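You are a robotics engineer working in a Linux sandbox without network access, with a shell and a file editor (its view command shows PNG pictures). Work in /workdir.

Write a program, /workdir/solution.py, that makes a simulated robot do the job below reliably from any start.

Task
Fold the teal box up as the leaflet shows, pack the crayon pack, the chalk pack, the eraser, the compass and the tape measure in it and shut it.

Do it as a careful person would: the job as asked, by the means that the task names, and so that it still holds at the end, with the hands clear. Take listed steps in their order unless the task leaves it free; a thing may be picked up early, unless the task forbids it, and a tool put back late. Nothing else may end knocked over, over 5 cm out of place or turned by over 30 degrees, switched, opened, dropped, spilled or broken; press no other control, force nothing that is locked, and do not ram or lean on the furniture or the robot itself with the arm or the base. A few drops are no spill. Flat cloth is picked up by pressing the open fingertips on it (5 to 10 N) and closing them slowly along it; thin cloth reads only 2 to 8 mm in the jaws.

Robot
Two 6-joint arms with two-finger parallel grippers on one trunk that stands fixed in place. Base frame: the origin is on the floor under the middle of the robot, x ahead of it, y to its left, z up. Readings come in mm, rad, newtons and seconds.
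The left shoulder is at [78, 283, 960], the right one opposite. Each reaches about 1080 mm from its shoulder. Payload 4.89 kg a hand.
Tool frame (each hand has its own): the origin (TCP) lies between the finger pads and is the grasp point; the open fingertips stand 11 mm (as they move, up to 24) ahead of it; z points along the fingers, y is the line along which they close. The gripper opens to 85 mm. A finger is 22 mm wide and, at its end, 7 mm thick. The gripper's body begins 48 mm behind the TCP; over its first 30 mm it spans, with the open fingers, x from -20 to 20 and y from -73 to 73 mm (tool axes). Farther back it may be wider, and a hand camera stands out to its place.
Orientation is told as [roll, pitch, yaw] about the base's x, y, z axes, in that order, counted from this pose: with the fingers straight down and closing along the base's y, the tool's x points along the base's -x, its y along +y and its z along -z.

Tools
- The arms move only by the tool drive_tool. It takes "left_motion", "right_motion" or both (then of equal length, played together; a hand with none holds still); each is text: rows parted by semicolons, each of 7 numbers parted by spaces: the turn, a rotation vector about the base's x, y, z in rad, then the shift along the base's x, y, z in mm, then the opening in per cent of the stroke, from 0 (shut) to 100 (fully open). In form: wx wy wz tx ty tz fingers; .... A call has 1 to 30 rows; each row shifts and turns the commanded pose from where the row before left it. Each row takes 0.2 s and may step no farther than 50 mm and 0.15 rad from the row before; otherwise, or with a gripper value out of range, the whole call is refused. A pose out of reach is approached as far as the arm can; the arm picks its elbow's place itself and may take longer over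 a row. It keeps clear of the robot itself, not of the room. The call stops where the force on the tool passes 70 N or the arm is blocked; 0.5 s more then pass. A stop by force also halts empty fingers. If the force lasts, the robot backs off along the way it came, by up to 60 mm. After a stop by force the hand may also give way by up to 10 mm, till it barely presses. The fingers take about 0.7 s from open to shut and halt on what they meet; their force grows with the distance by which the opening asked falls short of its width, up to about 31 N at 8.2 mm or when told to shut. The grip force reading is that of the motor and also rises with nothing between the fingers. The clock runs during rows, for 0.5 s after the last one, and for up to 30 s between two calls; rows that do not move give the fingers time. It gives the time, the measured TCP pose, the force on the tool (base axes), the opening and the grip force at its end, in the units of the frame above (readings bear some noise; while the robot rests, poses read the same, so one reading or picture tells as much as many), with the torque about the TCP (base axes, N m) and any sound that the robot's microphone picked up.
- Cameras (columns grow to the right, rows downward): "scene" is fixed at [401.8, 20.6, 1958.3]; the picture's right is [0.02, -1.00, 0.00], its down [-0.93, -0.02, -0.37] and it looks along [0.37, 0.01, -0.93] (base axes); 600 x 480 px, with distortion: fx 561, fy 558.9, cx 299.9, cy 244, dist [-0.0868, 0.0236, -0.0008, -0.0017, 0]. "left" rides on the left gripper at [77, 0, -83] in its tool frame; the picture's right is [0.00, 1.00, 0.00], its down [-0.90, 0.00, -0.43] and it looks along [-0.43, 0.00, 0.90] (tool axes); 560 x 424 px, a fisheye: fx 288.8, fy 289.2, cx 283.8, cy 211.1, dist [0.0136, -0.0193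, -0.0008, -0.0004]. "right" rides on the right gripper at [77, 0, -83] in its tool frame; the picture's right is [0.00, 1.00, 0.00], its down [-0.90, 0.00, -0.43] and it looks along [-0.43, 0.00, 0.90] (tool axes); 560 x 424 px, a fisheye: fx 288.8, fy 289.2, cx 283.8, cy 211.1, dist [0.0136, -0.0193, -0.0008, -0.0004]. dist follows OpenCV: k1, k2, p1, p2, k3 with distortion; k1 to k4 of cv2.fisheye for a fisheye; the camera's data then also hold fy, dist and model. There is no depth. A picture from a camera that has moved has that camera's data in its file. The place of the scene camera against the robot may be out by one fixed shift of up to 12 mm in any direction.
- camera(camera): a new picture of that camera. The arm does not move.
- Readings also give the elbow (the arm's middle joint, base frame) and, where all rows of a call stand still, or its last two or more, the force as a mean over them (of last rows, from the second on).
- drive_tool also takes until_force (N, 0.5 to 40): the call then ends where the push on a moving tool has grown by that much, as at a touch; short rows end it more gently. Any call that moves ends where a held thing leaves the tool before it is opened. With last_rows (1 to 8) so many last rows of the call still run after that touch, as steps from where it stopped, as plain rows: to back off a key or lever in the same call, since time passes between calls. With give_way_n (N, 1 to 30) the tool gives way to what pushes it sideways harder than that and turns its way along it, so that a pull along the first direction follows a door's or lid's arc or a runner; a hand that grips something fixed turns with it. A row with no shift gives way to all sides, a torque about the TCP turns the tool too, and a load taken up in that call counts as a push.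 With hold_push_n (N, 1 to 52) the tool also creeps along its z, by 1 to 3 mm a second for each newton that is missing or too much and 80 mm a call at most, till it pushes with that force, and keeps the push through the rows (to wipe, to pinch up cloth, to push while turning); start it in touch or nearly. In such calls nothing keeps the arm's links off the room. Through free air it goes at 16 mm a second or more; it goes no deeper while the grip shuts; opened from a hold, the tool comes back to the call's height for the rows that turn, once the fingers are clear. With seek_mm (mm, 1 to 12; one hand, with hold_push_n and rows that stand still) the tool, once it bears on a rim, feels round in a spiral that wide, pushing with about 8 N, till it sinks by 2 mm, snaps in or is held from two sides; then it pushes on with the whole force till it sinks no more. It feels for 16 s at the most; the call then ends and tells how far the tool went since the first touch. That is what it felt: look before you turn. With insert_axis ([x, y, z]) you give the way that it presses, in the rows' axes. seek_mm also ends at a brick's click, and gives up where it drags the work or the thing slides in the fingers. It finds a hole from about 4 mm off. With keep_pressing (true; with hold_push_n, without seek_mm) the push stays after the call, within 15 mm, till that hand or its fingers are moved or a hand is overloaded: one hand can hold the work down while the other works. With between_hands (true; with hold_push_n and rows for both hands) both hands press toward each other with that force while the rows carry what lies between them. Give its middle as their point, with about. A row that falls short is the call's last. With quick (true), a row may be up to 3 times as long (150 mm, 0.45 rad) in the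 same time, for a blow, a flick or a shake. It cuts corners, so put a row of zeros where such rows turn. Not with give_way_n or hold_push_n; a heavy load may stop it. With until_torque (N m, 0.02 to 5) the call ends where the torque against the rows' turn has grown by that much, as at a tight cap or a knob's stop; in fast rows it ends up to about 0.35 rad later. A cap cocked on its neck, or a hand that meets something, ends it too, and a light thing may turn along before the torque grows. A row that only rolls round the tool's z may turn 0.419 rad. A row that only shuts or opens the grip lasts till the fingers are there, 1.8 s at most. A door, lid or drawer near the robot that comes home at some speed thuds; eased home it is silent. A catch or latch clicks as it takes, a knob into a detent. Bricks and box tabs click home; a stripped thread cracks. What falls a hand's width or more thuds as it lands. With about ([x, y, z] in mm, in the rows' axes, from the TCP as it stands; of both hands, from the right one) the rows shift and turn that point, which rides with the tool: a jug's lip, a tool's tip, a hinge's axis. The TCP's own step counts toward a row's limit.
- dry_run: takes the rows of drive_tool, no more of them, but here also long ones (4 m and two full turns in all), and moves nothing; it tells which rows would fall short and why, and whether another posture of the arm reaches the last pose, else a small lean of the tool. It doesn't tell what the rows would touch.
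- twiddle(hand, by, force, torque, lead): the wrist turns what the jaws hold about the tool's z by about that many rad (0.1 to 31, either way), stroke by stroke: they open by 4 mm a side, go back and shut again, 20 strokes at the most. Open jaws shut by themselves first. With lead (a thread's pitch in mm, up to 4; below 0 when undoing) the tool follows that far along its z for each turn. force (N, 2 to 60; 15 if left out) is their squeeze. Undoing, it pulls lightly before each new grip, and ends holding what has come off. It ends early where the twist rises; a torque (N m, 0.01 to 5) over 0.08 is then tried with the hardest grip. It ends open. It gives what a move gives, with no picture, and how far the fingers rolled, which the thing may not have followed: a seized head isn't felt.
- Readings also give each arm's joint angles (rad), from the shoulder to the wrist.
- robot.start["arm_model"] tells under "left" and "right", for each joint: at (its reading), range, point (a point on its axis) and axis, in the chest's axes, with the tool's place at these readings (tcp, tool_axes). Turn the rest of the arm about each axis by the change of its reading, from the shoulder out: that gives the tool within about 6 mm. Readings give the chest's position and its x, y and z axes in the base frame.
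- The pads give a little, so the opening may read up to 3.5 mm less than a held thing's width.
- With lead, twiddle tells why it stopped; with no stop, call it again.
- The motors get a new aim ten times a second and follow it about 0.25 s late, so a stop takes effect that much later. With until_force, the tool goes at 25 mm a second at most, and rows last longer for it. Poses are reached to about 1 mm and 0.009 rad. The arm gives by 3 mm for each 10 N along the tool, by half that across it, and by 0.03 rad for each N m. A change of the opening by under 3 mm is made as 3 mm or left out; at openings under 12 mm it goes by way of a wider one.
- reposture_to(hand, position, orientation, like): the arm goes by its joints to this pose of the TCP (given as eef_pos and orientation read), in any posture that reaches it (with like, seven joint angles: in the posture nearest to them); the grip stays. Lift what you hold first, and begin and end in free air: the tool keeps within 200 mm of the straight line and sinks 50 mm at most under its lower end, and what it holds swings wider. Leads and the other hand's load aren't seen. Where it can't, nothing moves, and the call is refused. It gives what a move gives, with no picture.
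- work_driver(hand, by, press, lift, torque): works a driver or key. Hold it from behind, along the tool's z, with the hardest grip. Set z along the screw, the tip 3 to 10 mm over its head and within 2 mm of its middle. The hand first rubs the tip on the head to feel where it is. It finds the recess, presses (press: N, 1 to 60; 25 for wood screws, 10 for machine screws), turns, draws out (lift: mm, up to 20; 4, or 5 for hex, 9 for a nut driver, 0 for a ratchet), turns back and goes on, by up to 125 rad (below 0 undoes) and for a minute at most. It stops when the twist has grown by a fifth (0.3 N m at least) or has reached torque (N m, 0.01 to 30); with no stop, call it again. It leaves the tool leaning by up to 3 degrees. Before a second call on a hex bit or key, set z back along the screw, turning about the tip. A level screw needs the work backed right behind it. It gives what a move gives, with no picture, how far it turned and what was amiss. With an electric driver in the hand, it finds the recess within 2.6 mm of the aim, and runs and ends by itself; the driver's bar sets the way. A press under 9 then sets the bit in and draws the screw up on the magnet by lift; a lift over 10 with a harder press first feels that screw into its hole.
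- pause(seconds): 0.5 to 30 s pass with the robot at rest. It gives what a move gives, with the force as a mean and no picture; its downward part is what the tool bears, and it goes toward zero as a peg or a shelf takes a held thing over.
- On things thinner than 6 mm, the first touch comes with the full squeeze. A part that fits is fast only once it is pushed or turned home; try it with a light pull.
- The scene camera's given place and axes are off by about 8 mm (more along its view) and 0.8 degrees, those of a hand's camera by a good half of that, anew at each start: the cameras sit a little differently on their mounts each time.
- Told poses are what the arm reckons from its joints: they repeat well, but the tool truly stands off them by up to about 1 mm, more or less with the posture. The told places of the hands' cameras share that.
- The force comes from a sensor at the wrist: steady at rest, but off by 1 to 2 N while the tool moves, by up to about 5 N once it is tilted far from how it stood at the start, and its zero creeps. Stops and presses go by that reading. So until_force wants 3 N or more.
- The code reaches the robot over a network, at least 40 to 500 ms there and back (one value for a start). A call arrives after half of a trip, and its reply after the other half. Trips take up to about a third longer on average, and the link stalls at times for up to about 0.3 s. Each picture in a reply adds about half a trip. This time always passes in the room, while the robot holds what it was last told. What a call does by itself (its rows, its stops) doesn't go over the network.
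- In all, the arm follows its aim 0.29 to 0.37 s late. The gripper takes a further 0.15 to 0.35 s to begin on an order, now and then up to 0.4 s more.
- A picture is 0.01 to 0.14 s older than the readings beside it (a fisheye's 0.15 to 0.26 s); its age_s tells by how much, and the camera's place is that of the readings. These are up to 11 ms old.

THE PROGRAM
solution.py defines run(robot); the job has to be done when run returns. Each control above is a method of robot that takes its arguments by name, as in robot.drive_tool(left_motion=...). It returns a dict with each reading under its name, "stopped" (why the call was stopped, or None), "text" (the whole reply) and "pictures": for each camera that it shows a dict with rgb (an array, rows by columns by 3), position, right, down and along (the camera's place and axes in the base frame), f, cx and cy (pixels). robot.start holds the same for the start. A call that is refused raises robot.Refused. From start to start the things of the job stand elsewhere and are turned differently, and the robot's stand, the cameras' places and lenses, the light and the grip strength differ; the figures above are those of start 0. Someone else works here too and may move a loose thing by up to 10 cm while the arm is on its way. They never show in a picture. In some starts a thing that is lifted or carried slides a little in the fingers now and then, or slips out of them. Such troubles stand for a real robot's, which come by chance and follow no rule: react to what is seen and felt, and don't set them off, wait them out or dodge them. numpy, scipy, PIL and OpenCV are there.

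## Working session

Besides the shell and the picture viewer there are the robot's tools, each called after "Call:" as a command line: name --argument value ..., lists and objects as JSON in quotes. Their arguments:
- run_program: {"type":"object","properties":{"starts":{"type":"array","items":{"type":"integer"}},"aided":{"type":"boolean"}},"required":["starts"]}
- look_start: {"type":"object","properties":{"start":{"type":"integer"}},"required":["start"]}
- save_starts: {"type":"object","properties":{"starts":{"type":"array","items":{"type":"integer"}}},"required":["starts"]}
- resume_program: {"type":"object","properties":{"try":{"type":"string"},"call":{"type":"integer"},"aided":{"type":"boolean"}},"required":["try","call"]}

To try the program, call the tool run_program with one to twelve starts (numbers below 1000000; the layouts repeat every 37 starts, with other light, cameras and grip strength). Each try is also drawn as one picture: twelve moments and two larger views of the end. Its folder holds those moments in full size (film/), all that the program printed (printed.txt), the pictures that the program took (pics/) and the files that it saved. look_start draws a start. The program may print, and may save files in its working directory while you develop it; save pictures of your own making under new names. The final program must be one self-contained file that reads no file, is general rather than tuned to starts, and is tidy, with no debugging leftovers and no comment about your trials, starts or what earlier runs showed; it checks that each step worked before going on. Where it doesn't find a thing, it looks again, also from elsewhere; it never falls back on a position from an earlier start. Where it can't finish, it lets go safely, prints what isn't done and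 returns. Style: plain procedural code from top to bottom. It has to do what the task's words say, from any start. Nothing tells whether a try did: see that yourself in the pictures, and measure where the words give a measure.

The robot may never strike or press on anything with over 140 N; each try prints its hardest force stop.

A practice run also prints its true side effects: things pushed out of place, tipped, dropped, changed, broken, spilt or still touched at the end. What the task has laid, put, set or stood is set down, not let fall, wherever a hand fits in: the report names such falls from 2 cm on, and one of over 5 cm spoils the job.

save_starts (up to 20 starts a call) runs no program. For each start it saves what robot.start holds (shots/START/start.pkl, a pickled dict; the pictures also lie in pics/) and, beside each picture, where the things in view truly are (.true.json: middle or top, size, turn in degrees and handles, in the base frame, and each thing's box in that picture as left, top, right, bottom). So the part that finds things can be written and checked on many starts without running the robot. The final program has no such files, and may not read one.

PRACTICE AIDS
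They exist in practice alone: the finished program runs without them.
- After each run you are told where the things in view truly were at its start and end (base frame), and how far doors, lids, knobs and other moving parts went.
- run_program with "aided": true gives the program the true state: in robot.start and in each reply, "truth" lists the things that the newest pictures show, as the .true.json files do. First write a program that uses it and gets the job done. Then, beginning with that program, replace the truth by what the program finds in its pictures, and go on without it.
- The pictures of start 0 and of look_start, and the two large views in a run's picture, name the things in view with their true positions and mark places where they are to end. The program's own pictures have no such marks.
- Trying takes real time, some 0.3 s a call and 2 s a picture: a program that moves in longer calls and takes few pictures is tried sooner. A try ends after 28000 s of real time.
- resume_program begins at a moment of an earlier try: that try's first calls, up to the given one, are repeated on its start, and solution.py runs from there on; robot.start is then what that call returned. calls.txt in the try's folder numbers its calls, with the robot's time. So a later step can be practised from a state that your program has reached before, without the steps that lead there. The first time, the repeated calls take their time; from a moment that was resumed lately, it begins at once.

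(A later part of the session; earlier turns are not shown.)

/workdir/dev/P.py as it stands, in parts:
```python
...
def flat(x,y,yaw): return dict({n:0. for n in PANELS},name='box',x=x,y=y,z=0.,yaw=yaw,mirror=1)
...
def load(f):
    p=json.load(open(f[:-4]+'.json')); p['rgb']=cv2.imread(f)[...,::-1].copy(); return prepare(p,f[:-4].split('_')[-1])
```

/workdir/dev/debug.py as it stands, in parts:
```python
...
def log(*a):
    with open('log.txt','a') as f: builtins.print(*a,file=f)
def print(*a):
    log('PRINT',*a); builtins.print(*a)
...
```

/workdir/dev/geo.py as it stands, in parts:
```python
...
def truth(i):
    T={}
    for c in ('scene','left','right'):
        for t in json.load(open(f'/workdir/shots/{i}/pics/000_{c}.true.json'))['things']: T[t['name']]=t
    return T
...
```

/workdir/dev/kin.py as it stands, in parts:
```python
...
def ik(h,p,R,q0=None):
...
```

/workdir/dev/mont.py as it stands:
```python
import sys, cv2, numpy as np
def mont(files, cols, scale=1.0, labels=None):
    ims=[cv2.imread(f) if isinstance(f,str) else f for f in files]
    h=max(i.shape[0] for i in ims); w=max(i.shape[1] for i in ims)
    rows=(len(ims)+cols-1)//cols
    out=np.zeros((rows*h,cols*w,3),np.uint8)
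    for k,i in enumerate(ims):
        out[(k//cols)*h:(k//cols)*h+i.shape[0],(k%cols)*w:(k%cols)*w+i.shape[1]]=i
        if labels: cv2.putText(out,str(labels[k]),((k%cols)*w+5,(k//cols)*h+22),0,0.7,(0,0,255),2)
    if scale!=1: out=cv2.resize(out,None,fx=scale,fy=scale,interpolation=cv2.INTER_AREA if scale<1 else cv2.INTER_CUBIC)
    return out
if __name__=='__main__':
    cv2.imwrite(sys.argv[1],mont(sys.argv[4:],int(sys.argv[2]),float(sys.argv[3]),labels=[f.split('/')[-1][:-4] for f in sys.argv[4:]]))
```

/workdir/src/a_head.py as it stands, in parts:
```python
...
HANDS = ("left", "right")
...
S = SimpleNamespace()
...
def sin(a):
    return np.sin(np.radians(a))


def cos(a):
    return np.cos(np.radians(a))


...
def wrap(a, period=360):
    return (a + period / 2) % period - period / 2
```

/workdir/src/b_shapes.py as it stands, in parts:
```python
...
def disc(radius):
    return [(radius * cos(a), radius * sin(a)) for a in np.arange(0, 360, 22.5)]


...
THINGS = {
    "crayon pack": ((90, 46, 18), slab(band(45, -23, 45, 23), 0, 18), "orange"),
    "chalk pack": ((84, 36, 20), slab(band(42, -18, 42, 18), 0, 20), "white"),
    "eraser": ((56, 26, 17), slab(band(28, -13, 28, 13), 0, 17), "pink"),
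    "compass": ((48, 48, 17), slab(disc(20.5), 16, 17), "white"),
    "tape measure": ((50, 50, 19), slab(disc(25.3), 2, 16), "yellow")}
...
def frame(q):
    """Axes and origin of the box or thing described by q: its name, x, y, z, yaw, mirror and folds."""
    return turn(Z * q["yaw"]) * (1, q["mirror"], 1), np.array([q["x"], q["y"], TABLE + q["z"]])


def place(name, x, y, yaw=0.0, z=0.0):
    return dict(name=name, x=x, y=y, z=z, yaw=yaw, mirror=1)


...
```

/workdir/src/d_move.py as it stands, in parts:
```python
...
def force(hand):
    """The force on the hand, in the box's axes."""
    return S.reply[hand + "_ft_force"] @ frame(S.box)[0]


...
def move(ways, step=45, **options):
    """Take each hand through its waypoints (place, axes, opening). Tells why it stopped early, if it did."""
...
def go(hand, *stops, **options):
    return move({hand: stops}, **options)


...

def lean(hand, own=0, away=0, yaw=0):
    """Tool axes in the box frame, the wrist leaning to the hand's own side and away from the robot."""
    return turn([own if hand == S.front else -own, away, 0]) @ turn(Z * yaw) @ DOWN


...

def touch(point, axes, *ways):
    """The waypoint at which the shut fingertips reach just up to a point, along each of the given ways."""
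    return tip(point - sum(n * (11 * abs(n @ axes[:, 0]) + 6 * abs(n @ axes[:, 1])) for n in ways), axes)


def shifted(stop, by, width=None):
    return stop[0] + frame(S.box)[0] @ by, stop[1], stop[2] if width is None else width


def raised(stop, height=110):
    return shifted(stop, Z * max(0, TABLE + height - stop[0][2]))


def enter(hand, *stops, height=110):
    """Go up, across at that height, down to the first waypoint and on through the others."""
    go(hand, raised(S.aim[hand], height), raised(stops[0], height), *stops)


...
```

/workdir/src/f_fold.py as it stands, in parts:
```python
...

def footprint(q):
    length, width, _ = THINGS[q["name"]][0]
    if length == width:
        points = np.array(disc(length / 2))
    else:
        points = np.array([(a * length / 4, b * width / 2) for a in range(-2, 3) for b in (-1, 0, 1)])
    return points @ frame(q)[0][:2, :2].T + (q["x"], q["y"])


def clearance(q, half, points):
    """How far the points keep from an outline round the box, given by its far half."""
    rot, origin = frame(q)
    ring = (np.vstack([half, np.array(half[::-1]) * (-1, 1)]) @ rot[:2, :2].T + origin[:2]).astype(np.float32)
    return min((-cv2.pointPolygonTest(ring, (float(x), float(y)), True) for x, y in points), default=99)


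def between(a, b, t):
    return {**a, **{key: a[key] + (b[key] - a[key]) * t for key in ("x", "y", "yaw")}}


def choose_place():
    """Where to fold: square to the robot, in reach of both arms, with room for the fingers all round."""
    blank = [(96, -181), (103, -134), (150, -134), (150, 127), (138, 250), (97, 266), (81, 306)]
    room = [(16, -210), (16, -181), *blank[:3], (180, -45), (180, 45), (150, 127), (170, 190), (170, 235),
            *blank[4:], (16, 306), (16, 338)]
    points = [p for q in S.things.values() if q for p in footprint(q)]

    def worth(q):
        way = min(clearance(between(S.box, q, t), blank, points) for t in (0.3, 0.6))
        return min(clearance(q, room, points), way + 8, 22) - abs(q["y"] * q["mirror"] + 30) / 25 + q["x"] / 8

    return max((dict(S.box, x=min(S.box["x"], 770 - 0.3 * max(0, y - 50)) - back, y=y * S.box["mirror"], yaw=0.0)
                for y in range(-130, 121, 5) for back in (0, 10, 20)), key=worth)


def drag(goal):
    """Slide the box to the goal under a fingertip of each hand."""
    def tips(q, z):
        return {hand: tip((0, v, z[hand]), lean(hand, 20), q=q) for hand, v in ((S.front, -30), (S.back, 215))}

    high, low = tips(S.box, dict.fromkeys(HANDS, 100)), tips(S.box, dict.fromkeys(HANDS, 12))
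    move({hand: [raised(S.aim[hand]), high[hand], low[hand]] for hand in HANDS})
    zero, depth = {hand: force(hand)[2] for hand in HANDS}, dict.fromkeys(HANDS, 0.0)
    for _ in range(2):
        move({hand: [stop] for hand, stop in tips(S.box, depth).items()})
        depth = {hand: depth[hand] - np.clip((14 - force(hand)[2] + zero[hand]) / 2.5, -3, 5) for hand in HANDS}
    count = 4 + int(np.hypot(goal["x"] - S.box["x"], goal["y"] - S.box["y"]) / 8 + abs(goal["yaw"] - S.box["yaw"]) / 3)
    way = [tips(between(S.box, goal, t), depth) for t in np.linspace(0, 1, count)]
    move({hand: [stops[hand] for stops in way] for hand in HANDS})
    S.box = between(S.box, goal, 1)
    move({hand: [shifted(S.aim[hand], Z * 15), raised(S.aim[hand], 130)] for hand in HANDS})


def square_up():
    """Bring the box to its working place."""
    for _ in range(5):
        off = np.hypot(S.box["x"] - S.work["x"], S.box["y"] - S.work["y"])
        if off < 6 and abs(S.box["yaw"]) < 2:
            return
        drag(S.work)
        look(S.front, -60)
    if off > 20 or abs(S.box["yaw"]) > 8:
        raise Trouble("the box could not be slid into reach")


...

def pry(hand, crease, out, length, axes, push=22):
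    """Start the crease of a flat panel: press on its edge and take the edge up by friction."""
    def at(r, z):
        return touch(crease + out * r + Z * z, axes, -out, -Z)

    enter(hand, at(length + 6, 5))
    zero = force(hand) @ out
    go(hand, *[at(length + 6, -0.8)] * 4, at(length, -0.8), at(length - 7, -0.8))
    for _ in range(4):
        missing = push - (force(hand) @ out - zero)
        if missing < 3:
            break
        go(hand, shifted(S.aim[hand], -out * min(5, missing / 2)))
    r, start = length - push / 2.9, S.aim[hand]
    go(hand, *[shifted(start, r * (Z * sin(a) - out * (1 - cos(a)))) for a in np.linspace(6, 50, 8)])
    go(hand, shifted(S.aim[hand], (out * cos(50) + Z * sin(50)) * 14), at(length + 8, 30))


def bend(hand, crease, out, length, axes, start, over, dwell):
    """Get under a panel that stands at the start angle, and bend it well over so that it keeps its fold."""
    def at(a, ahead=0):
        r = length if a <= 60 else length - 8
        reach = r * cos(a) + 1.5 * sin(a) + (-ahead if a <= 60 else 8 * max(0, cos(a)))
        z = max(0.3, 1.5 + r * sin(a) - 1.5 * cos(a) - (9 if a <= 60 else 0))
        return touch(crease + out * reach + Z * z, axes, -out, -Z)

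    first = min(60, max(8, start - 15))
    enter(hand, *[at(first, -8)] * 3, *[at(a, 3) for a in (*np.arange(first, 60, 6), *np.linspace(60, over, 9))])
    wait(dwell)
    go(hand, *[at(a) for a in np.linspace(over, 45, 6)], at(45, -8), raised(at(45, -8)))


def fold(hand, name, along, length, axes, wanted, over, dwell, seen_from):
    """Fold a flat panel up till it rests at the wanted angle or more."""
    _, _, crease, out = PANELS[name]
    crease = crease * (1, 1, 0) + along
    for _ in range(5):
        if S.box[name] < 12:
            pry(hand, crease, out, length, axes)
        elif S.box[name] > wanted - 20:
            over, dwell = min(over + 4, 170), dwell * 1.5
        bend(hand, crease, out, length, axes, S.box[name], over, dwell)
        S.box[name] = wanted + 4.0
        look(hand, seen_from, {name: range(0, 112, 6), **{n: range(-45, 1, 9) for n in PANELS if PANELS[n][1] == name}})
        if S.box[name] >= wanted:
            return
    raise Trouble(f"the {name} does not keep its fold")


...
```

```bash
cd /workdir; python3 - <<'E'
import sys; sys.path.insert(0,'dev')
exec(open('dev/P.py').read())
from geo import truth
import kin
T=truth(0); print([n for n in T]); print(json.load(open('shots/0/pics/000_scene.true.json')).keys())
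for i in range(37):
    T=truth(i); b=T['teal box inside']; yaw=b['yaw']; m=1 if abs(yaw)<90 else -1
    q=dict(flat(*b['top'][:2],wrap(yaw,180)),mirror=m)
    pts=np.vstack([footprint(place(n,*T[n]['centre'][:2],T[n]['yaw'])) for n in THINGS if n in T])
    rot,o=frame(q); loc=(pts-o[:2])@rot[:2,:2]
    out=[]
    for v,hand in ((-191,'right' if m>0 else 'left'),(317,'left' if m>0 else 'right')):
        c=[np.min(np.hypot(np.maximum(abs(loc[:,0]-u)-11,0),np.maximum(abs(loc[:,1]-v)-10,0))) for u in (-56,0,56)]
        p=o+rot@np.array([0,v,24.]); qq,e=kin.ik(hand,p,rot@kin.R0*(1,m,1))
        out.append((np.round(c).astype(int).tolist(),int(p[0]),int(p[1]),round(float(qq[2]),2)))
    tb=[t for n,t in T.items() if 'table' in n or 'desk' in n]
    print(i,yaw,out)
E
```

```text
['teal box', 'crayon pack', 'teal box inside', 'chalk pack', 'eraser', 'compass', 'tape measure', 'teal box lid flap', 'teal box right lid wing', 'teal box lid', 'teal box left lid wing', 'teal box right back ear', 'teal box back wall', 'teal box left back ear']
dict_keys(['time_s', 'things'])
0 31.0 [([33, 49, 96], 939, -134, 0.1), ([222, 168, 116], 677, 300, 1.77)]
1 167.0 [([41, 62, 91], 798, 345, 1.37), ([133, 116, 79], 684, -149, 1.6)]
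2 -6.0 [([22, 0, 39], 776, -309, 1.44), ([52, 24, 8], 829, 195, 1.12)]
3 0.0 [([53, 37, 32], 812, -257, 1.26), ([48, 51, 33], 812, 251, 1.26)]
4 -7.0 [([104, 103, 101], 759, -161, 1.36), ([53, 23, 31], 821, 342, 1.28)]
5 6.0 [([104, 65, 19], 779, -246, 1.38), ([164, 112, 60], 726, 258, 1.58)]
6 23.0 [([9, 43, 37], 867, -214, 0.96), ([195, 163, 141], 669, 252, 1.77)]
7 -3.0 [([44, 15, 31], 762, -149, 1.34), ([36, 85, 76], 788, 357, 1.42)]
8 -5.0 [([59, 42, 37], 777, -150, 1.28), ([21, 65, 110], 821, 355, 1.29)]
9 7.0 [([62, 78, 77], 797, -137, 1.18), ([31, 10, 34], 735, 366, 1.61)]
10 21.0 [([36, 36, 69], 900, -102, 0.52), ([176, 120, 64], 718, 371, 1.67)]
11 -9.0 [([120, 78, 61], 730, -206, 1.52), ([28, 35, 77], 809, 295, 1.3)]
12 -2.0 [([29, 59, 49], 751, -251, 1.49), ([35, 7, 36], 769, 255, 1.43)]
13 -15.0 [([101, 66, 63], 752, -268, 1.5), ([110, 150, 180], 884, 222, 0.89)]
14 -9.0 [([87, 66, 69], 737, -43, 1.24), ([34, 28, 28], 816, 458, 1.31)]
15 18.0 [([42, 43, 54], 831, -216, 1.14), ([82, 45, 11], 674, 266, 1.76)]
16 0.0 [([157, 109, 74], 803, -224, 1.27), ([37, 58, 32], 803, 284, 1.32)]
17 18.0 [([88, 32, 0], 883, -339, 1.0), ([167, 112, 59], 726, 143, 1.46)]
18 3.0 [([19, 48, 22], 827, -287, 1.22), ([91, 107, 62], 801, 219, 1.27)]
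19 18.0 [([56, 49, 60], 851, -275, 1.11), ([181, 125, 69], 694, 207, 1.64)]
20 6.0 [([85, 48, 43], 792, -185, 1.27), ([7, 0, 3], 739, 319, 1.58)]
21 18.0 [([31, 24, 55], 864, -235, 1.01), ([185, 154, 123], 707, 247, 1.64)]
22 3.0 [([36, 34, 65], 762, -178, 1.37), ([33, 31, 69], 736, 328, 1.6)]
23 1.0 [([60, 37, 25], 813, -182, 1.18), ([42, 36, 44], 804, 324, 1.34)]
24 17.0 [([11, 34, 37], 812, -238, 1.24), ([116, 66, 32], 664, 247, 1.78)]
25 -9.0 [([74, 91, 83], 771, -261, 1.43), ([40, 42, 46], 850, 240, 1.08)]
26 -1.0 [([84, 71, 79], 755, -213, 1.44), ([9, 39, 75], 764, 293, 1.48)]
27 5.0 [([40, 37, 41], 774, -214, 1.37), ([66, 49, 66], 730, 291, 1.6)]
28 24.0 [([39, 32, 59], 864, -212, 0.98), ([206, 154, 106], 658, 251, 1.8)]
29 6.0 [([17, 10, 46], 824, -325, 1.26), ([165, 117, 76], 771, 179, 1.34)]
30 -9.0 [([42, 66, 66], 784, -160, 1.27), ([14, 1, 7], 863, 341, 1.09)]
31 21.0 [([42, 27, 28], 851, -43, 0.7), ([111, 62, 18], 669, 430, 1.84)]
32 16.0 [([75, 128, 162], 815, -194, 1.18), ([191, 136, 82], 675, 293, 1.78)]
33 18.0 [([113, 71, 49], 809, -164, 1.17), ([96, 57, 40], 652, 318, 1.86)]
34 1.0 [([76, 82, 48], 792, -135, 1.2), ([30, 44, 20], 783, 371, 1.44)]
35 29.0 [([30, 61, 108], 919, -214, 0.64), ([165, 113, 60], 673, 230, 1.73)]
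36 6.0 [([44, 35, 30], 769, -222, 1.4), ([36, 22, 32], 716, 282, 1.63)]
```

```bash
cd /workdir; python3 - <<'E'
import re
p='src/d_move.py'; s=open(p).read()
s=s.replace('''def touch(point, axes, *ways):''','''def touch(point, axes, *ways, q=None):''').replace('''abs(n @ axes[:, 1])) for n in ways), axes)''','''abs(n @ axes[:, 1])) for n in ways), axes, q=q)''')
s=s.replace('''def lean(hand, own=0''','''def stretch(hand, point):
    """How far a point lies from the hand's shoulder, seen from above."""
    return np.hypot(point[0] - 78, point[1] - (283 if hand == "left" else -283))


def lean(hand, own=0''')
open(p,'w').write(s)
p='src/f_fold.py'; s=open(p).read()
a=s.index('def drag(goal):'); b=s.index('def square_up')
s=s[:a]+'''def drag(goal):
    """Take the flat box by its two ends, between a fingertip of each hand, and slide it to the goal."""
    count = 3 + int(np.hypot(goal["x"] - S.box["x"], goal["y"] - S.box["y"]) / 12 + abs(goal["yaw"] - S.box["yaw"]) / 3)
    way = [between(S.box, goal, t) for t in np.linspace(0, 1, count)]
    ends = {S.front: [(-25, -178), (0, -178), (25, -178), (56, -181), (86, -178), (122, -133.7)],
            S.back: [(-25, 306.5), (0, 306.5), (25, 306.5), (50, 306.5), (70, 306.5), (117, 256)]}

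    def worth(hand, u, v):
        spots = [(frame(q)[0] @ (u, v + 9 * np.sign(v), 0) + frame(q)[1])[:2] for q in way]
        room = min((np.linalg.norm(point - spot) for point in footprints() for spot in spots), default=99)
        return min(room, 30) - max(0, stretch(hand, spots[0]) - 870) - abs(u) / 20

    def stop(hand, q, gap, z):
        u, v = grips[hand]
        return touch(np.array([u, v + gap * np.sign(v), z]), lean(hand, 0, -12), -V * np.sign(v), -Z, q=q)

    grips = {hand: max(ends[hand], key=lambda end: worth(hand, *end)) for hand in HANDS}
    move({hand: [raised(S.aim[hand]), stop(hand, S.box, 5, 90), *[stop(hand, S.box, 5, z) for z in (8, -2, -2, -2)],
                 stop(hand, S.box, 0, -2), *[stop(hand, q, -3.5, -2) for q in (way[0], *way, goal, goal)]]
          for hand in HANDS})
    S.box = between(S.box, goal, 1)
    move({hand: [stop(hand, S.box, 3, z) for z in (-1, 1, 15, 105)] for hand in HANDS})


'''+s[b:]
a=s.index('def footprint(q):'); b=s.index('def clearance')
s=s[:a]+'''def footprint(q):
    length, width, _ = THINGS[q["name"]][0]
    if length == width:
        points = np.array(disc(length / 2))
    else:
        points = np.array([(a * length / 8, b * width / 4) for a in range(-4, 5) for b in range(-2, 3)])
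    return points @ frame(q)[0][:2, :2].T + (q["x"], q["y"])


def footprints():
    return [point for q in S.things.values() if q for point in footprint(q)]


'''+s[b:]
s=s.replace("points = [p for q in S.things.values() if q for p in footprint(q)]","points = footprints()")
a=s.index('def pry('); b=s.index('def bend(')
s=s[:a]+'''def pry(hand, crease, out, length, axes, push):
    """Start the crease of a flat panel: press on its edge and take the edge up by friction."""
    def at(r, z):
        return touch(crease + out * r + Z * z, axes, -out, -Z)

    enter(hand, at(length + 6, 5))
    zero = force(hand)
    go(hand, *[at(length + 6, -2)] * 3)
    low = -2 - np.clip((4 - (force(hand) - zero)[2]) / 3, -2, 3)
    go(hand, *[at(length + 6, low)] * 2, at(length, low), at(length - 4, low), at(length - 8, low))
    for _ in range(4):
        missing = push - (force(hand) - zero) @ out
        if missing < 3:
            break
        go(hand, shifted(S.aim[hand], -out * min(5, missing / 2)))
    r, start = length - push / 2.9, S.aim[hand]
    go(hand, *[shifted(start, r * (Z * sin(a) - out * (1 - cos(a)))) for a in np.linspace(6, 54, 9)])
    go(hand, shifted(S.aim[hand], (out * cos(54) + Z * sin(54)) * 16), at(length + 8, 30))


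'''+s[b:]
s=s.replace("pry(hand, crease, out, length, axes)\n","pry(hand, crease, out, length, axes, 28 if \"side\" in name else 22)\n")
open(p,'w').write(s)
E
dev/b 2
```

```text
(no output)
```

Call:
run_program --starts '[0,31,20]' --aided true

```text
start 0: the program ran to its end; ended at 335 s after 125 calls; force stops 0; side effects: none; picture: runs/047_start0/film.png
truly, at the start (base frame, mm): teal box middle [842.0, 27.0, 741.0], turned 31.0 degrees; crayon pack middle [929.0, 495.0, 749.0], turned 7.0 degrees; teal box inside top [841.0, 29.0, 743.0], turned 31.0 degrees; chalk pack middle [896.0, 356.0, 750.0], turned 9.0 degrees; eraser middle [905.0, -220.0, 748.0], turned -157.0 degrees; compass middle [943.0, -292.0, 748.0], turned 55.0 degrees; tape measure middle [814.0, -341.0, 749.0], turned 179.0 degrees; teal box lid flap middle [695.0, 274.0, 741.0], turned to 0.0 degrees (shut 90.0, open 0.0); teal box right lid wing middle [839.0, 258.0, 741.0], turned to 0.0 degrees (shut 90.0, open 0.0); teal box lid middle [741.0, 196.0, 741.0], turned to -0.0 degrees (shut 90.0, open 0.0); teal box left lid wing middle [641.0, 139.0, 741.0], turned to 0.0 degrees (shut 90.0, open 0.0); teal box right back ear middle [898.0, 178.0, 741.0], turned to 0.0 degrees (shut 90.0, open 0.0); teal box back wall middle [790.0, 114.0, 741.0], turned to -0.0 degrees (shut 90.0, open 0.0); teal box left back ear middle [683.0, 49.0, 741.0], turned to 0.0 degrees (shut 90.0, open 0.0)
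truly, at the end (base frame, mm): teal box middle [779.0, -14.0, 742.0], turned -1.0 degrees; crayon pack middle [929.0, 495.0, 749.0], turned 7.0 degrees; teal box inside top [779.0, -12.0, 743.0], turned -1.0 degrees; chalk pack middle [896.0, 356.0, 750.0], turned 9.0 degrees; eraser middle [905.0, -220.0, 748.0], turned -157.0 degrees; compass middle [943.0, -292.0, 748.0], turned 55.0 degrees; tape measure middle [814.0, -341.0, 749.0], turned 179.0 degrees; teal box wall top middle [778.0, -88.0, 790.0], turned to 80.6 degrees (shut 90.0, open 0.0); teal box inner wall middle [778.0, -84.0, 767.0], turned to 98.5 degrees (shut 90.0, open 0.0); teal box front wall middle [778.0, -91.0, 766.0], turned to 89.5 degrees (shut 90.0, open 0.0); teal box left front ear middle [705.0, -86.0, 766.0], turned to 89.6 degrees (shut 90.0, open 0.0); teal box right front ear middle [850.0, -88.0, 766.0], turned to 89.6 degrees (shut 90.0, open 0.0); teal box left side middle [677.0, -13.0, 766.0], turned to 88.7 degrees (shut 90.0, open 0.0); teal box lid flap middle [782.0, 273.0, 742.0], turned to 0.0 degrees (shut 90.0, open 0.0); teal box right side middle [881.0, -15.0, 766.0], turned to 88.7 degrees (shut 90.0, open 0.0); teal box left back ear middle [705.0, 62.0, 766.0], turned to 87.0 degrees (shut 90.0, open 0.0)
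truly, parts that move: teal box lid flap turns from 90 (shut) to 0 (open) degrees: 0 at the start, 0 to 0 on the way, 0 at the end; teal box right lid wing turns from 90 (shut) to 0 (open) degrees: 0 at the start, 0 to 0 on the way, 0 at the end; teal box lid turns from 90 (shut) to 0 (open) degrees: -0 at the start, -0.2 to 0.5 on the way, -0.2 at the end; teal box left lid wing turns from 90 (shut) to 0 (open) degrees: 0 at the start, 0 to 0 on the way, -0 at the end; teal box right back ear turns from 90 (shut) to 0 (open) degrees: 0 at the start, -35.9 to 150.2 on the way, 85.8 at the end; teal box back wall turns from 90 (shut) to 0 (open) degrees: -0 at the start, -0.1 to 0.3 on the way, -0.1 at the end; teal box left back ear turns from 90 (shut) to 0 (open) degrees: 0 at the start, -57.5 to 151.7 on the way, 87 at the end; teal box left side turns from 90 (shut) to 0 (open) degrees: 0 at the start, -3.5 to 154.3 on the way, 88.7 at the end

start 31: the program ran to its end; ended at 141 s after 53 calls; force stops 1, the hardest at 70 N; side effects: kit box is still touched; kit box right back ear is still touched; picture: runs/047_start31/film.png
truly, at the start (base frame, mm): teal box middle [784.0, 133.0, 741.0], turned 21.0 degrees; crayon pack middle [873.0, 493.0, 749.0], turned -110.0 degrees; teal box inside top [783.0, 135.0, 743.0], turned 21.0 degrees; chalk pack middle [741.0, 526.0, 750.0], turned 52.0 degrees; eraser middle [785.0, -148.0, 748.0], turned -107.0 degrees; compass middle [898.0, -88.0, 748.0], turned 174.0 degrees; tape measure middle [836.0, -254.0, 749.0], turned -61.0 degrees; teal box left lid wing middle [604.0, 277.0, 741.0], turned to 0.0 degrees (shut 90.0, open 0.0); teal box lid flap middle [679.0, 401.0, 741.0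], turned to 0.0 degrees (shut 90.0, open 0.0); teal box lid middle [713.0, 316.0, 741.0], turned to 0.0 degrees (shut 90.0, open 0.0); teal box left back ear middle [631.0, 181.0, 741.0], turned to 0.0 degrees (shut 90.0, open 0.0); teal box left front ear middle [704.0, -8.0, 741.0], turned to -0.0 degrees (shut 90.0, open 0.0); teal box back wall middle [747.0, 227.0, 741.0], turned to -0.0 degrees (shut 90.0, open 0.0); teal box right lid wing middle [819.0, 361.0, 741.0], turned to 0.0 degrees (shut 90.0, open 0.0); teal box left side middle [667.0, 88.0, 741.0], turned to 0.0 degrees (shut 90.0, open 0.0); teal box right back ear middle [864.0, 272.0, 741.0], turned to 0.0 degrees (shut 90.0, open 0.0)
truly, at the end (base frame, mm): teal box middle [750.0, 95.0, 741.0], turned 0.0 degrees; crayon pack middle [873.0, 493.0, 749.0], turned -110.0 degrees; teal box inside top [750.0, 97.0, 743.0], turned 0.0 degrees; chalk pack middle [741.0, 526.0, 750.0], turned 52.0 degrees; eraser middle [785.0, -148.0, 748.0], turned -107.0 degrees; compass middle [898.0, -88.0, 748.0], turned 174.0 degrees; tape measure middle [836.0, -254.0, 749.0], turned -61.0 degrees; teal box right back ear middle [840.0, 195.0, 762.0], turned to 1.9 degrees (shut 90.0, open 0.0); teal box front wall middle [750.0, -5.0, 742.0], turned to 1.0 degrees (shut 90.0, open 0.0); teal box right side middle [840.0, 95.0, 763.0], turned to 119.0 degrees (shut 90.0, open 0.0); teal box back wall middle [750.0, 196.0, 741.0], turned to 0.0 degrees (shut 90.0, open 0.0); teal box left side middle [647.0, 96.0, 766.0], turned to 86.7 degrees (shut 90.0, open 0.0); teal box wall top middle [750.0, -33.0, 742.0], turned to -0.0 degrees (shut 90.0, open 0.0); teal box right front ear middle [846.0, -6.0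, 766.0], turned to -13.2 degrees (shut 90.0, open 0.0); teal box left front ear middle [641.0, -6.0, 765.0], turned to -12.7 degrees (shut 90.0, open 0.0); teal box right lid wing middle [866.0, 294.0, 742.0], turned to 0.8 degrees (shut 90.0, open 0.0)
truly, parts that move: teal box left lid wing turns from 90 (shut) to 0 (open) degrees: 0 at the start, 0 to 0 on the way, 0 at the end; teal box lid flap turns from 90 (shut) to 0 (open) degrees: 0 at the start, 0 to 0 on the way, -0 at the end; teal box lid turns from 90 (shut) to 0 (open) degrees: 0 at the start, 0 to 0 on the way, 0 at the end; teal box left back ear turns from 90 (shut) to 0 (open) degrees: 0 at the start, -27.9 to 0.1 on the way, -12.8 at the end; teal box left front ear turns from 90 (shut) to 0 (open) degrees: -0 at the start, -27.9 to 0.2 on the way, -12.7 at the end; teal box back wall turns from 90 (shut) to 0 (open) degrees: -0 at the start, -0 to 0.2 on the way, 0 at the end; teal box right lid wing turns from 90 (shut) to 0 (open) degrees: 0 at the start, 0 to 0.8 on the way, 0.8 at the end; teal box left side turns from 90 (shut) to 0 (open) degrees: 0 at the start, 0 to 146.7 on the way, 86.7 at the end
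Stopped: stopped in row 23 (right hand): the force on the tool passed its limit at 70 N (the readings are from after the stop); the commanded pose is now the measured one ['    try: return _move(ways,step,**kw)', '                ~~~~~^^^^^^^^^^^^^^^^', '  File "solution.py", line 350, in move', '    raise Trouble(stopped)']

start 20: the program ran to its end; ended at 319 s after 131 calls; force stops 0; side effects: none; picture: runs/047_start20/film.png
truly, at the start (base frame, mm): teal box middle [773.0, 2.0, 741.0], turned 6.0 degrees; crayon pack middle [793.0, 480.0, 749.0], turned -132.0 degrees; teal box inside top [773.0, 4.0, 743.0], turned 6.0 degrees; chalk pack middle [739.0, 342.0, 750.0], turned 17.0 degrees; eraser middle [844.0, -263.0, 748.0], turned 102.0 degrees; compass middle [914.0, -237.0, 748.0], turned -104.0 degrees; tape measure middle [891.0, -418.0, 749.0], turned 46.0 degrees; teal box left lid wing middle [637.0, 188.0, 741.0], turned to 0.0 degrees (shut 90.0, open 0.0); teal box left front ear middle [659.0, -113.0, 741.0], turned to -0.0 degrees (shut 90.0, open 0.0); teal box left back ear middle [637.0, 89.0, 741.0], turned to 0.0 degrees (shut 90.0, open 0.0); teal box inner wall middle [789.0, -152.0, 741.0], turned to -0.0 degrees (shut 90.0, open 0.0); teal box left side middle [648.0, -11.0, 741.0], turned to 0.0 degrees (shut 90.0, open 0.0); teal box lid middle [752.0, 198.0, 741.0], turned to 0.0 degrees (shut 90.0, open 0.0); teal box wall top middle [787.0, -125.0, 741.0], turned to -0.0 degrees (shut 90.0, open 0.0); teal box lid flap middle [742.0, 288.0, 741.0], turned to 0.0 degrees (shut 90.0, open 0.0); teal box back wall middle [762.0, 103.0, 741.0], turned to -0.0 degrees (shut 90.0, open 0.0)
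truly, at the end (base frame, mm): teal box middle [762.0, -12.0, 742.0], turned 12.0 degrees; crayon pack middle [793.0, 480.0, 749.0], turned -132.0 degrees; teal box inside top [761.0, -10.0, 743.0], turned 12.0 degrees; chalk pack middle [739.0, 342.0, 750.0], turned 17.0 degrees; eraser middle [844.0, -263.0, 748.0], turned 102.0 degrees; compass middle [914.0, -237.0, 748.0], turned -104.0 degrees; tape measure middle [891.0, -418.0, 749.0], turned 46.0 degrees; teal box inner wall middle [780.0, -99.0, 799.0], turned to 76.9 degrees (shut 90.0, open 0.0); teal box wall top middle [784.0, -117.0, 783.0], turned to 17.9 degrees (shut 90.0, open 0.0); teal box left front ear middle [705.0, -101.0, 767.0], turned to 84.9 degrees (shut 90.0, open 0.0); teal box front wall middle [780.0, -101.0, 760.0], turned to 51.7 degrees (shut 90.0, open 0.0); teal box right front ear middle [849.0, -69.0, 767.0], turned to 88.4 degrees (shut 90.0, open 0.0); teal box left side middle [661.0, -33.0, 766.0], turned to 86.9 degrees (shut 90.0, open 0.0); teal box lid flap middle [703.0, 269.0, 742.0], turned to 1.0 degrees (shut 90.0, open 0.0); teal box right side middle [862.0, 9.0, 766.0], turned to 87.6 degrees (shut 90.0, open 0.0); teal box left back ear middle [672.0, 47.0, 767.0], turned to 84.8 degrees (shut 90.0, open 0.0)
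truly, parts that move: teal box left lid wing turns from 90 (shut) to 0 (open) degrees: 0 at the start, 0 to 0 on the way, 0 at the end; teal box left front ear turns from 90 (shut) to 0 (open) degrees: -0 at the start, -28 to 126 on the way, 84.9 at the end; teal box left back ear turns from 90 (shut) to 0 (open) degrees: 0 at the start, -28 to 147.9 on the way, 84.8 at the end; teal box inner wall turns from 90 (shut) to 0 (open) degrees: -0 at the start, -0 to 129.9 on the way, 76.9 at the end; teal box left side turns from 90 (shut) to 0 (open) degrees: 0 at the start, 0 to 146.8 on the way, 86.9 at the end; teal box lid turns from 90 (shut) to 0 (open) degrees: 0 at the start, -0.3 to 0 on the way, -0.3 at the end; teal box wall top turns from 90 (shut) to 0 (open) degrees: -0 at the start, -0 to 37 on the way, 17.9 at the end; teal box lid flap turns from 90 (shut) to 0 (open) degrees: 0 at the start, 0 to 1 on the way, 1 at the end
Stopped: the tabs are not in their slots ['    try: step()', '         ~~~~^^', '  File "solution.py", line 801, in fold_front', '    raise Trouble("the tabs are not in their slots")']
```

```bash
cd /workdir; cat > dev/l <<'E'
#!/bin/bash
# l RUN [from-pattern] : log without noise
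f=$(ls -d /workdir/runs/$1* | tail -1)/log.txt
sed -n "/${2:-STAGE}/,\$p" $f | sed -e 's/  */ /g; s/\[ /[/g; s/ \]/]/g; s/ o0.0//g' | cut -c1-${3:-200}
E
chmod +x dev/l; dev/l 047_start0 | grep -v "^ m"; dev/l 047_start31 "drag"
```

```text
STAGE 0 call 0 0s finding the box and sliding it into reach
LOOK 25 63s square_up:600 (771,-16,0.2) d(1.0,1.7,-0.2)
THINGS {'crayon pack': (929, 499, 0.82), 'chalk pack': (898, 358, 0.84), 'eraser': (905, -220, 0.84), 'compass': (943, -293, 0.86), 'tape measure': (817, -343, 0.57)} work 770.0 -15 [-1.7 -2.9 2.3 0.5
STAGE 1 call 25 63s folding the sides and ears
LOOK 29 71s pin:614 (772,-16,0.1) d(0.3,0.9,-0.1)
LOOK 40 105s fold:668 (771,-17,-0.5) d(0.5,1.0,-0.5) Fs=88 Ffe=-17 Fbe=-16
LOOK 53 141s fold:668 (780,-16,0.4) d(0.4,1.9,-0.4) Fs=88 Ns=-11/25 Ffe=-17 Nfe=1 Fbe=-15 Nbe=2/0
LOOK 64 175s fold:668 (779,-16,0.4) d(0.1,2.1,-0.4) Fs=88 Ns=92 Ffe=-17 Nfe=-45/-31 Fbe=-16 Nbe=-31
LOOK 72 202s fold_ears:706 (775,-14,-0.7) d(0.4,2.0,-0.3) Fs=80 Ns=87 Ffe=90 Nfe=83 Fbe=-16 Nbe=-30
LOOK 79 218s pin:614 (774,-14,-0.7) d(0.2,0.6,-0.3) Fs=78 Ns=88 Ffe=90 Nfe=84 Fbe=-16 Nbe=-31
LOOK 87 244s fold_ears:706 (775,-13,-0.7) d(0.4,1.5,-0.3) Fs=82 Ns=86 Ffe=91/88 Nfe=84/83 Fbe=85 Nbe=86
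LOOK 94 260s pin:614 (775,-15,-0.8) d(0.7,1.5,-0.2) Fs=82 Ns=85 Ffe=90 Nfe=84/83 Fbe=84/86 Nbe=85/87
STAGE 2 call 94 260s rolling the front wall over
LOOK 98 271s true_sides:740 (776,-14,-0.8) d(0.4,1.4,-0.2) Fs=89 Ns=89 Ffe=90 Nfe=83 Fbe=84/86 Nbe=85/87
LOOK 107 288s raise_front_wall:755 (776,-12,-0.9) d(0.6,1.8,-0.1) Fs=89 Ns=89 Ffe=90/88 Nfe=83 Fbe=83/86 Nbe=85/87 in=15
LOOK 125 335s fold_front:799 (778,-13,-0.6) d(1.0,1.1,-0.4) Fs=88 Ns=89 Ffe=89 Nfe=89 Fbe=84 Nbe=85/87 fw=91/90 top=91/81 in=89/98
END call 125 335s Fs=89 Ns=89 Ffe=90 Nfe=90 Nbe=87 fw=90 top=81 in=98
 m21 53s drag:586 l[70.3 281.3 25.3] F[1.6 7.7 2.5] r[-108.2 -179. 25.6] F[-0.8 -6.5 4.3] d(-36.5,-9.7,-21.2) 
 m22 55s drag:590 l[-4.7 315.5 131.2] F[0.1 1. -0.8] r[-5.4 -187.4 131.1] F[-0.9 -0.3 1.1] d(0.0,1.0,0.0) 
 m23 58s square_up:600 r[-17.3 -64.4 239.2] F[-0.3 -0.6 0.6] d(0.0,1.0,0.0) 
LOOK 24 58s square_up:600 (752,110,0.2) d(-0.1,1.4,-0.2)
THINGS {'crayon pack': (877, 497, 0.86), 'chalk pack': (742, 527, 0.87), 'eraser': (785, -150, 0.85), 'compass': (898, -90, 0.89), 'tape measure': (838, -259, 0.45)} work 752.0 110 [-0.5 -0.4 -7.8 0.2
STAGE 1 call 24 58s folding the sides and ears
 m25 60s hold:404 r[-9.8 -27.4 29.2] F[-0.8 -0.2 1.1] d(-0.1,1.4,-0.2) 
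 m26 62s hold:405 r[-10. -28. 23.3] F[-13.5 -5.9 44.9] d(-0.1,1.4,-0.2) 
 m27 66s pin:614 l[-16.7 124.9 239.5] F[0.5 0.7 0.] d(0.9,1.3,-0.2) 
LOOK 28 66s pin:614 (753,110,0.2) d(-0.2,1.5,-0.2)
 m29 69s pry:628 l[167.6 25.9 30.2] F[0.6 1.8 0.8] d(-0.2,1.5,-0.2) 
 m30 70s pry:630 l[167.7 25.8 23.1] F[0.9 1.4 0.9] d(-0.2,1.5,-0.2) 
 m31 72s pry:632 l[159.4 26.2 23.2] F[19.7 -1.6 0.7] d(-0.2,1.5,-0.2) 
 m32 73s pry:637 l[158. 27.6 24.6] F[29.1 0.8 0.6] Fs=2 d(-1.2,2.5,0.8) 
 m33 76s pry:639 l[138.8 27.8 61.9] F[15.2 2.1 12.8] Fs=54 d(-1.2,2.5,0.8) 
 m34 77s pry:640 l[169.3 25.6 54.4] F[0.7 1.5 0.4] Fs=24 d(-1.2,2.5,0.8) 
 m35 83s bend:652 l[78.9 26.3 49.7] F[5.1 1.4 13.2] Fs=142 Ffe=-14 Fbe=-14 d(-1.2,2.5,0.8) 
 m37 96s bend:654 l[156.3 26.6 110.3] F[0.7 1.5 0.4] Fs=87 Ffe=-13 Fbe=-13 d(-0.2,2.5,0.8) 
 m38 99s fold:668 l[-16.8 125.4 238.8] F[0.8 0.1 0.] Fs=87 Ffe=-13 Fbe=-13 d(-0.2,2.5,0.8) 
LOOK 39 99s fold:668 (753,110,0.8) d(-0.1,1.8,0.2) Fs=87 Ffe=-13 Fbe=-13
 m40 103s pry:628 l[-165.8 26.1 29.3] F[0.7 1.5 0.5] Fs=87 Ffe=-13 d(-0.1,1.8,0.2) 
 m41 104s pry:630 l[-165.9 26.1 23.2] F[-0.1 1.8 2.9] Fs=87 Ffe=-13 d(-0.1,1.8,0.2) 
 m42 106s pry:632 l[-157.4 26.6 22.9] F[-17.6 3. 8.] Fs=87 Ffe=-13 d(1.9,1.7,0.2) 
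 m43 107s pry:637 l[-154.5 27.1 23.3] F[-23.9 5.8 9.2] Fs=87 Ffe=-13 d(4.9,1.7,-0.8) 
 m44 108s pry:637 l[-153.3 27. 23.] F[-28. 5.8 10.] Fs=87 Ffe=-13 d(5.9,1.7,-0.8) 
 m45 111s pry:639 l[-134.5 27.2 60.1] F[-21.9 5.9 21.7] Fs=87 Ns=52 Ffe=-13 d(6.9,1.7,-0.8) 
 m46 112s pry:640 l[-166.9 26.6 54.6] F[1.1 1.4 0.6] Fs=87 Ns=22 Ffe=-13 d(6.9,1.7,-0.8) 
 m47 118s bend:652 l[-75. 25.6 47.1] F[-8.5 2. 15.] Fs=87 Ns=143 Ffe=-13 Nfe=-16 Nbe=-16 d(6.9,1.7,-0.8) 
 m49 132s bend:654 l[-155.1 26.2 109.] F[0.8 1.9 0.1] Fs=87 Ns=87 Ffe=-13 Nfe=-13 Nbe=-13 d(6.9,1.7,-0.8) 
 m50 134s fold:668 l[-16.1 125. 238.2] F[0.3 0.5 0.2] Fs=87 Ns=87 Ffe=-13 Nfe=-13 Nbe=-13 d(6.9,1.7,-0.8) 
LOOK 51 134s fold:668 (760,110,-0.1) d(-0.2,2.4,0.1) Fs=87 Ns=88 Ffe=-14 Nfe=-13 Fbe=-13 Nbe=-15/-13
 !! bend_ear:691 stops so far: 1, the hardest at 70 N stopped in row 23 (right hand): the force on the tool passed its limit at 70 N (the readings are from after the s
 m52 141s bend_ear:691 l[63.4 70.5 64.6] F[1. 0.1 1.8] Fs=121 Ns=87 Ffe=-13 Nfe=-13 Fbe=2 Fw=1 fw=1 d(-10.2,-12.6,0.1) stops so far: 1, the hardest at 70 N stopped in row 23 (right hand): the force on
PRINT Stopped: stopped in row 23 (right hand): the force on the tool passed its limit at 70 N (the readings are from after the stop); the commanded pose is now the measured one [' try: return _move(wa
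```

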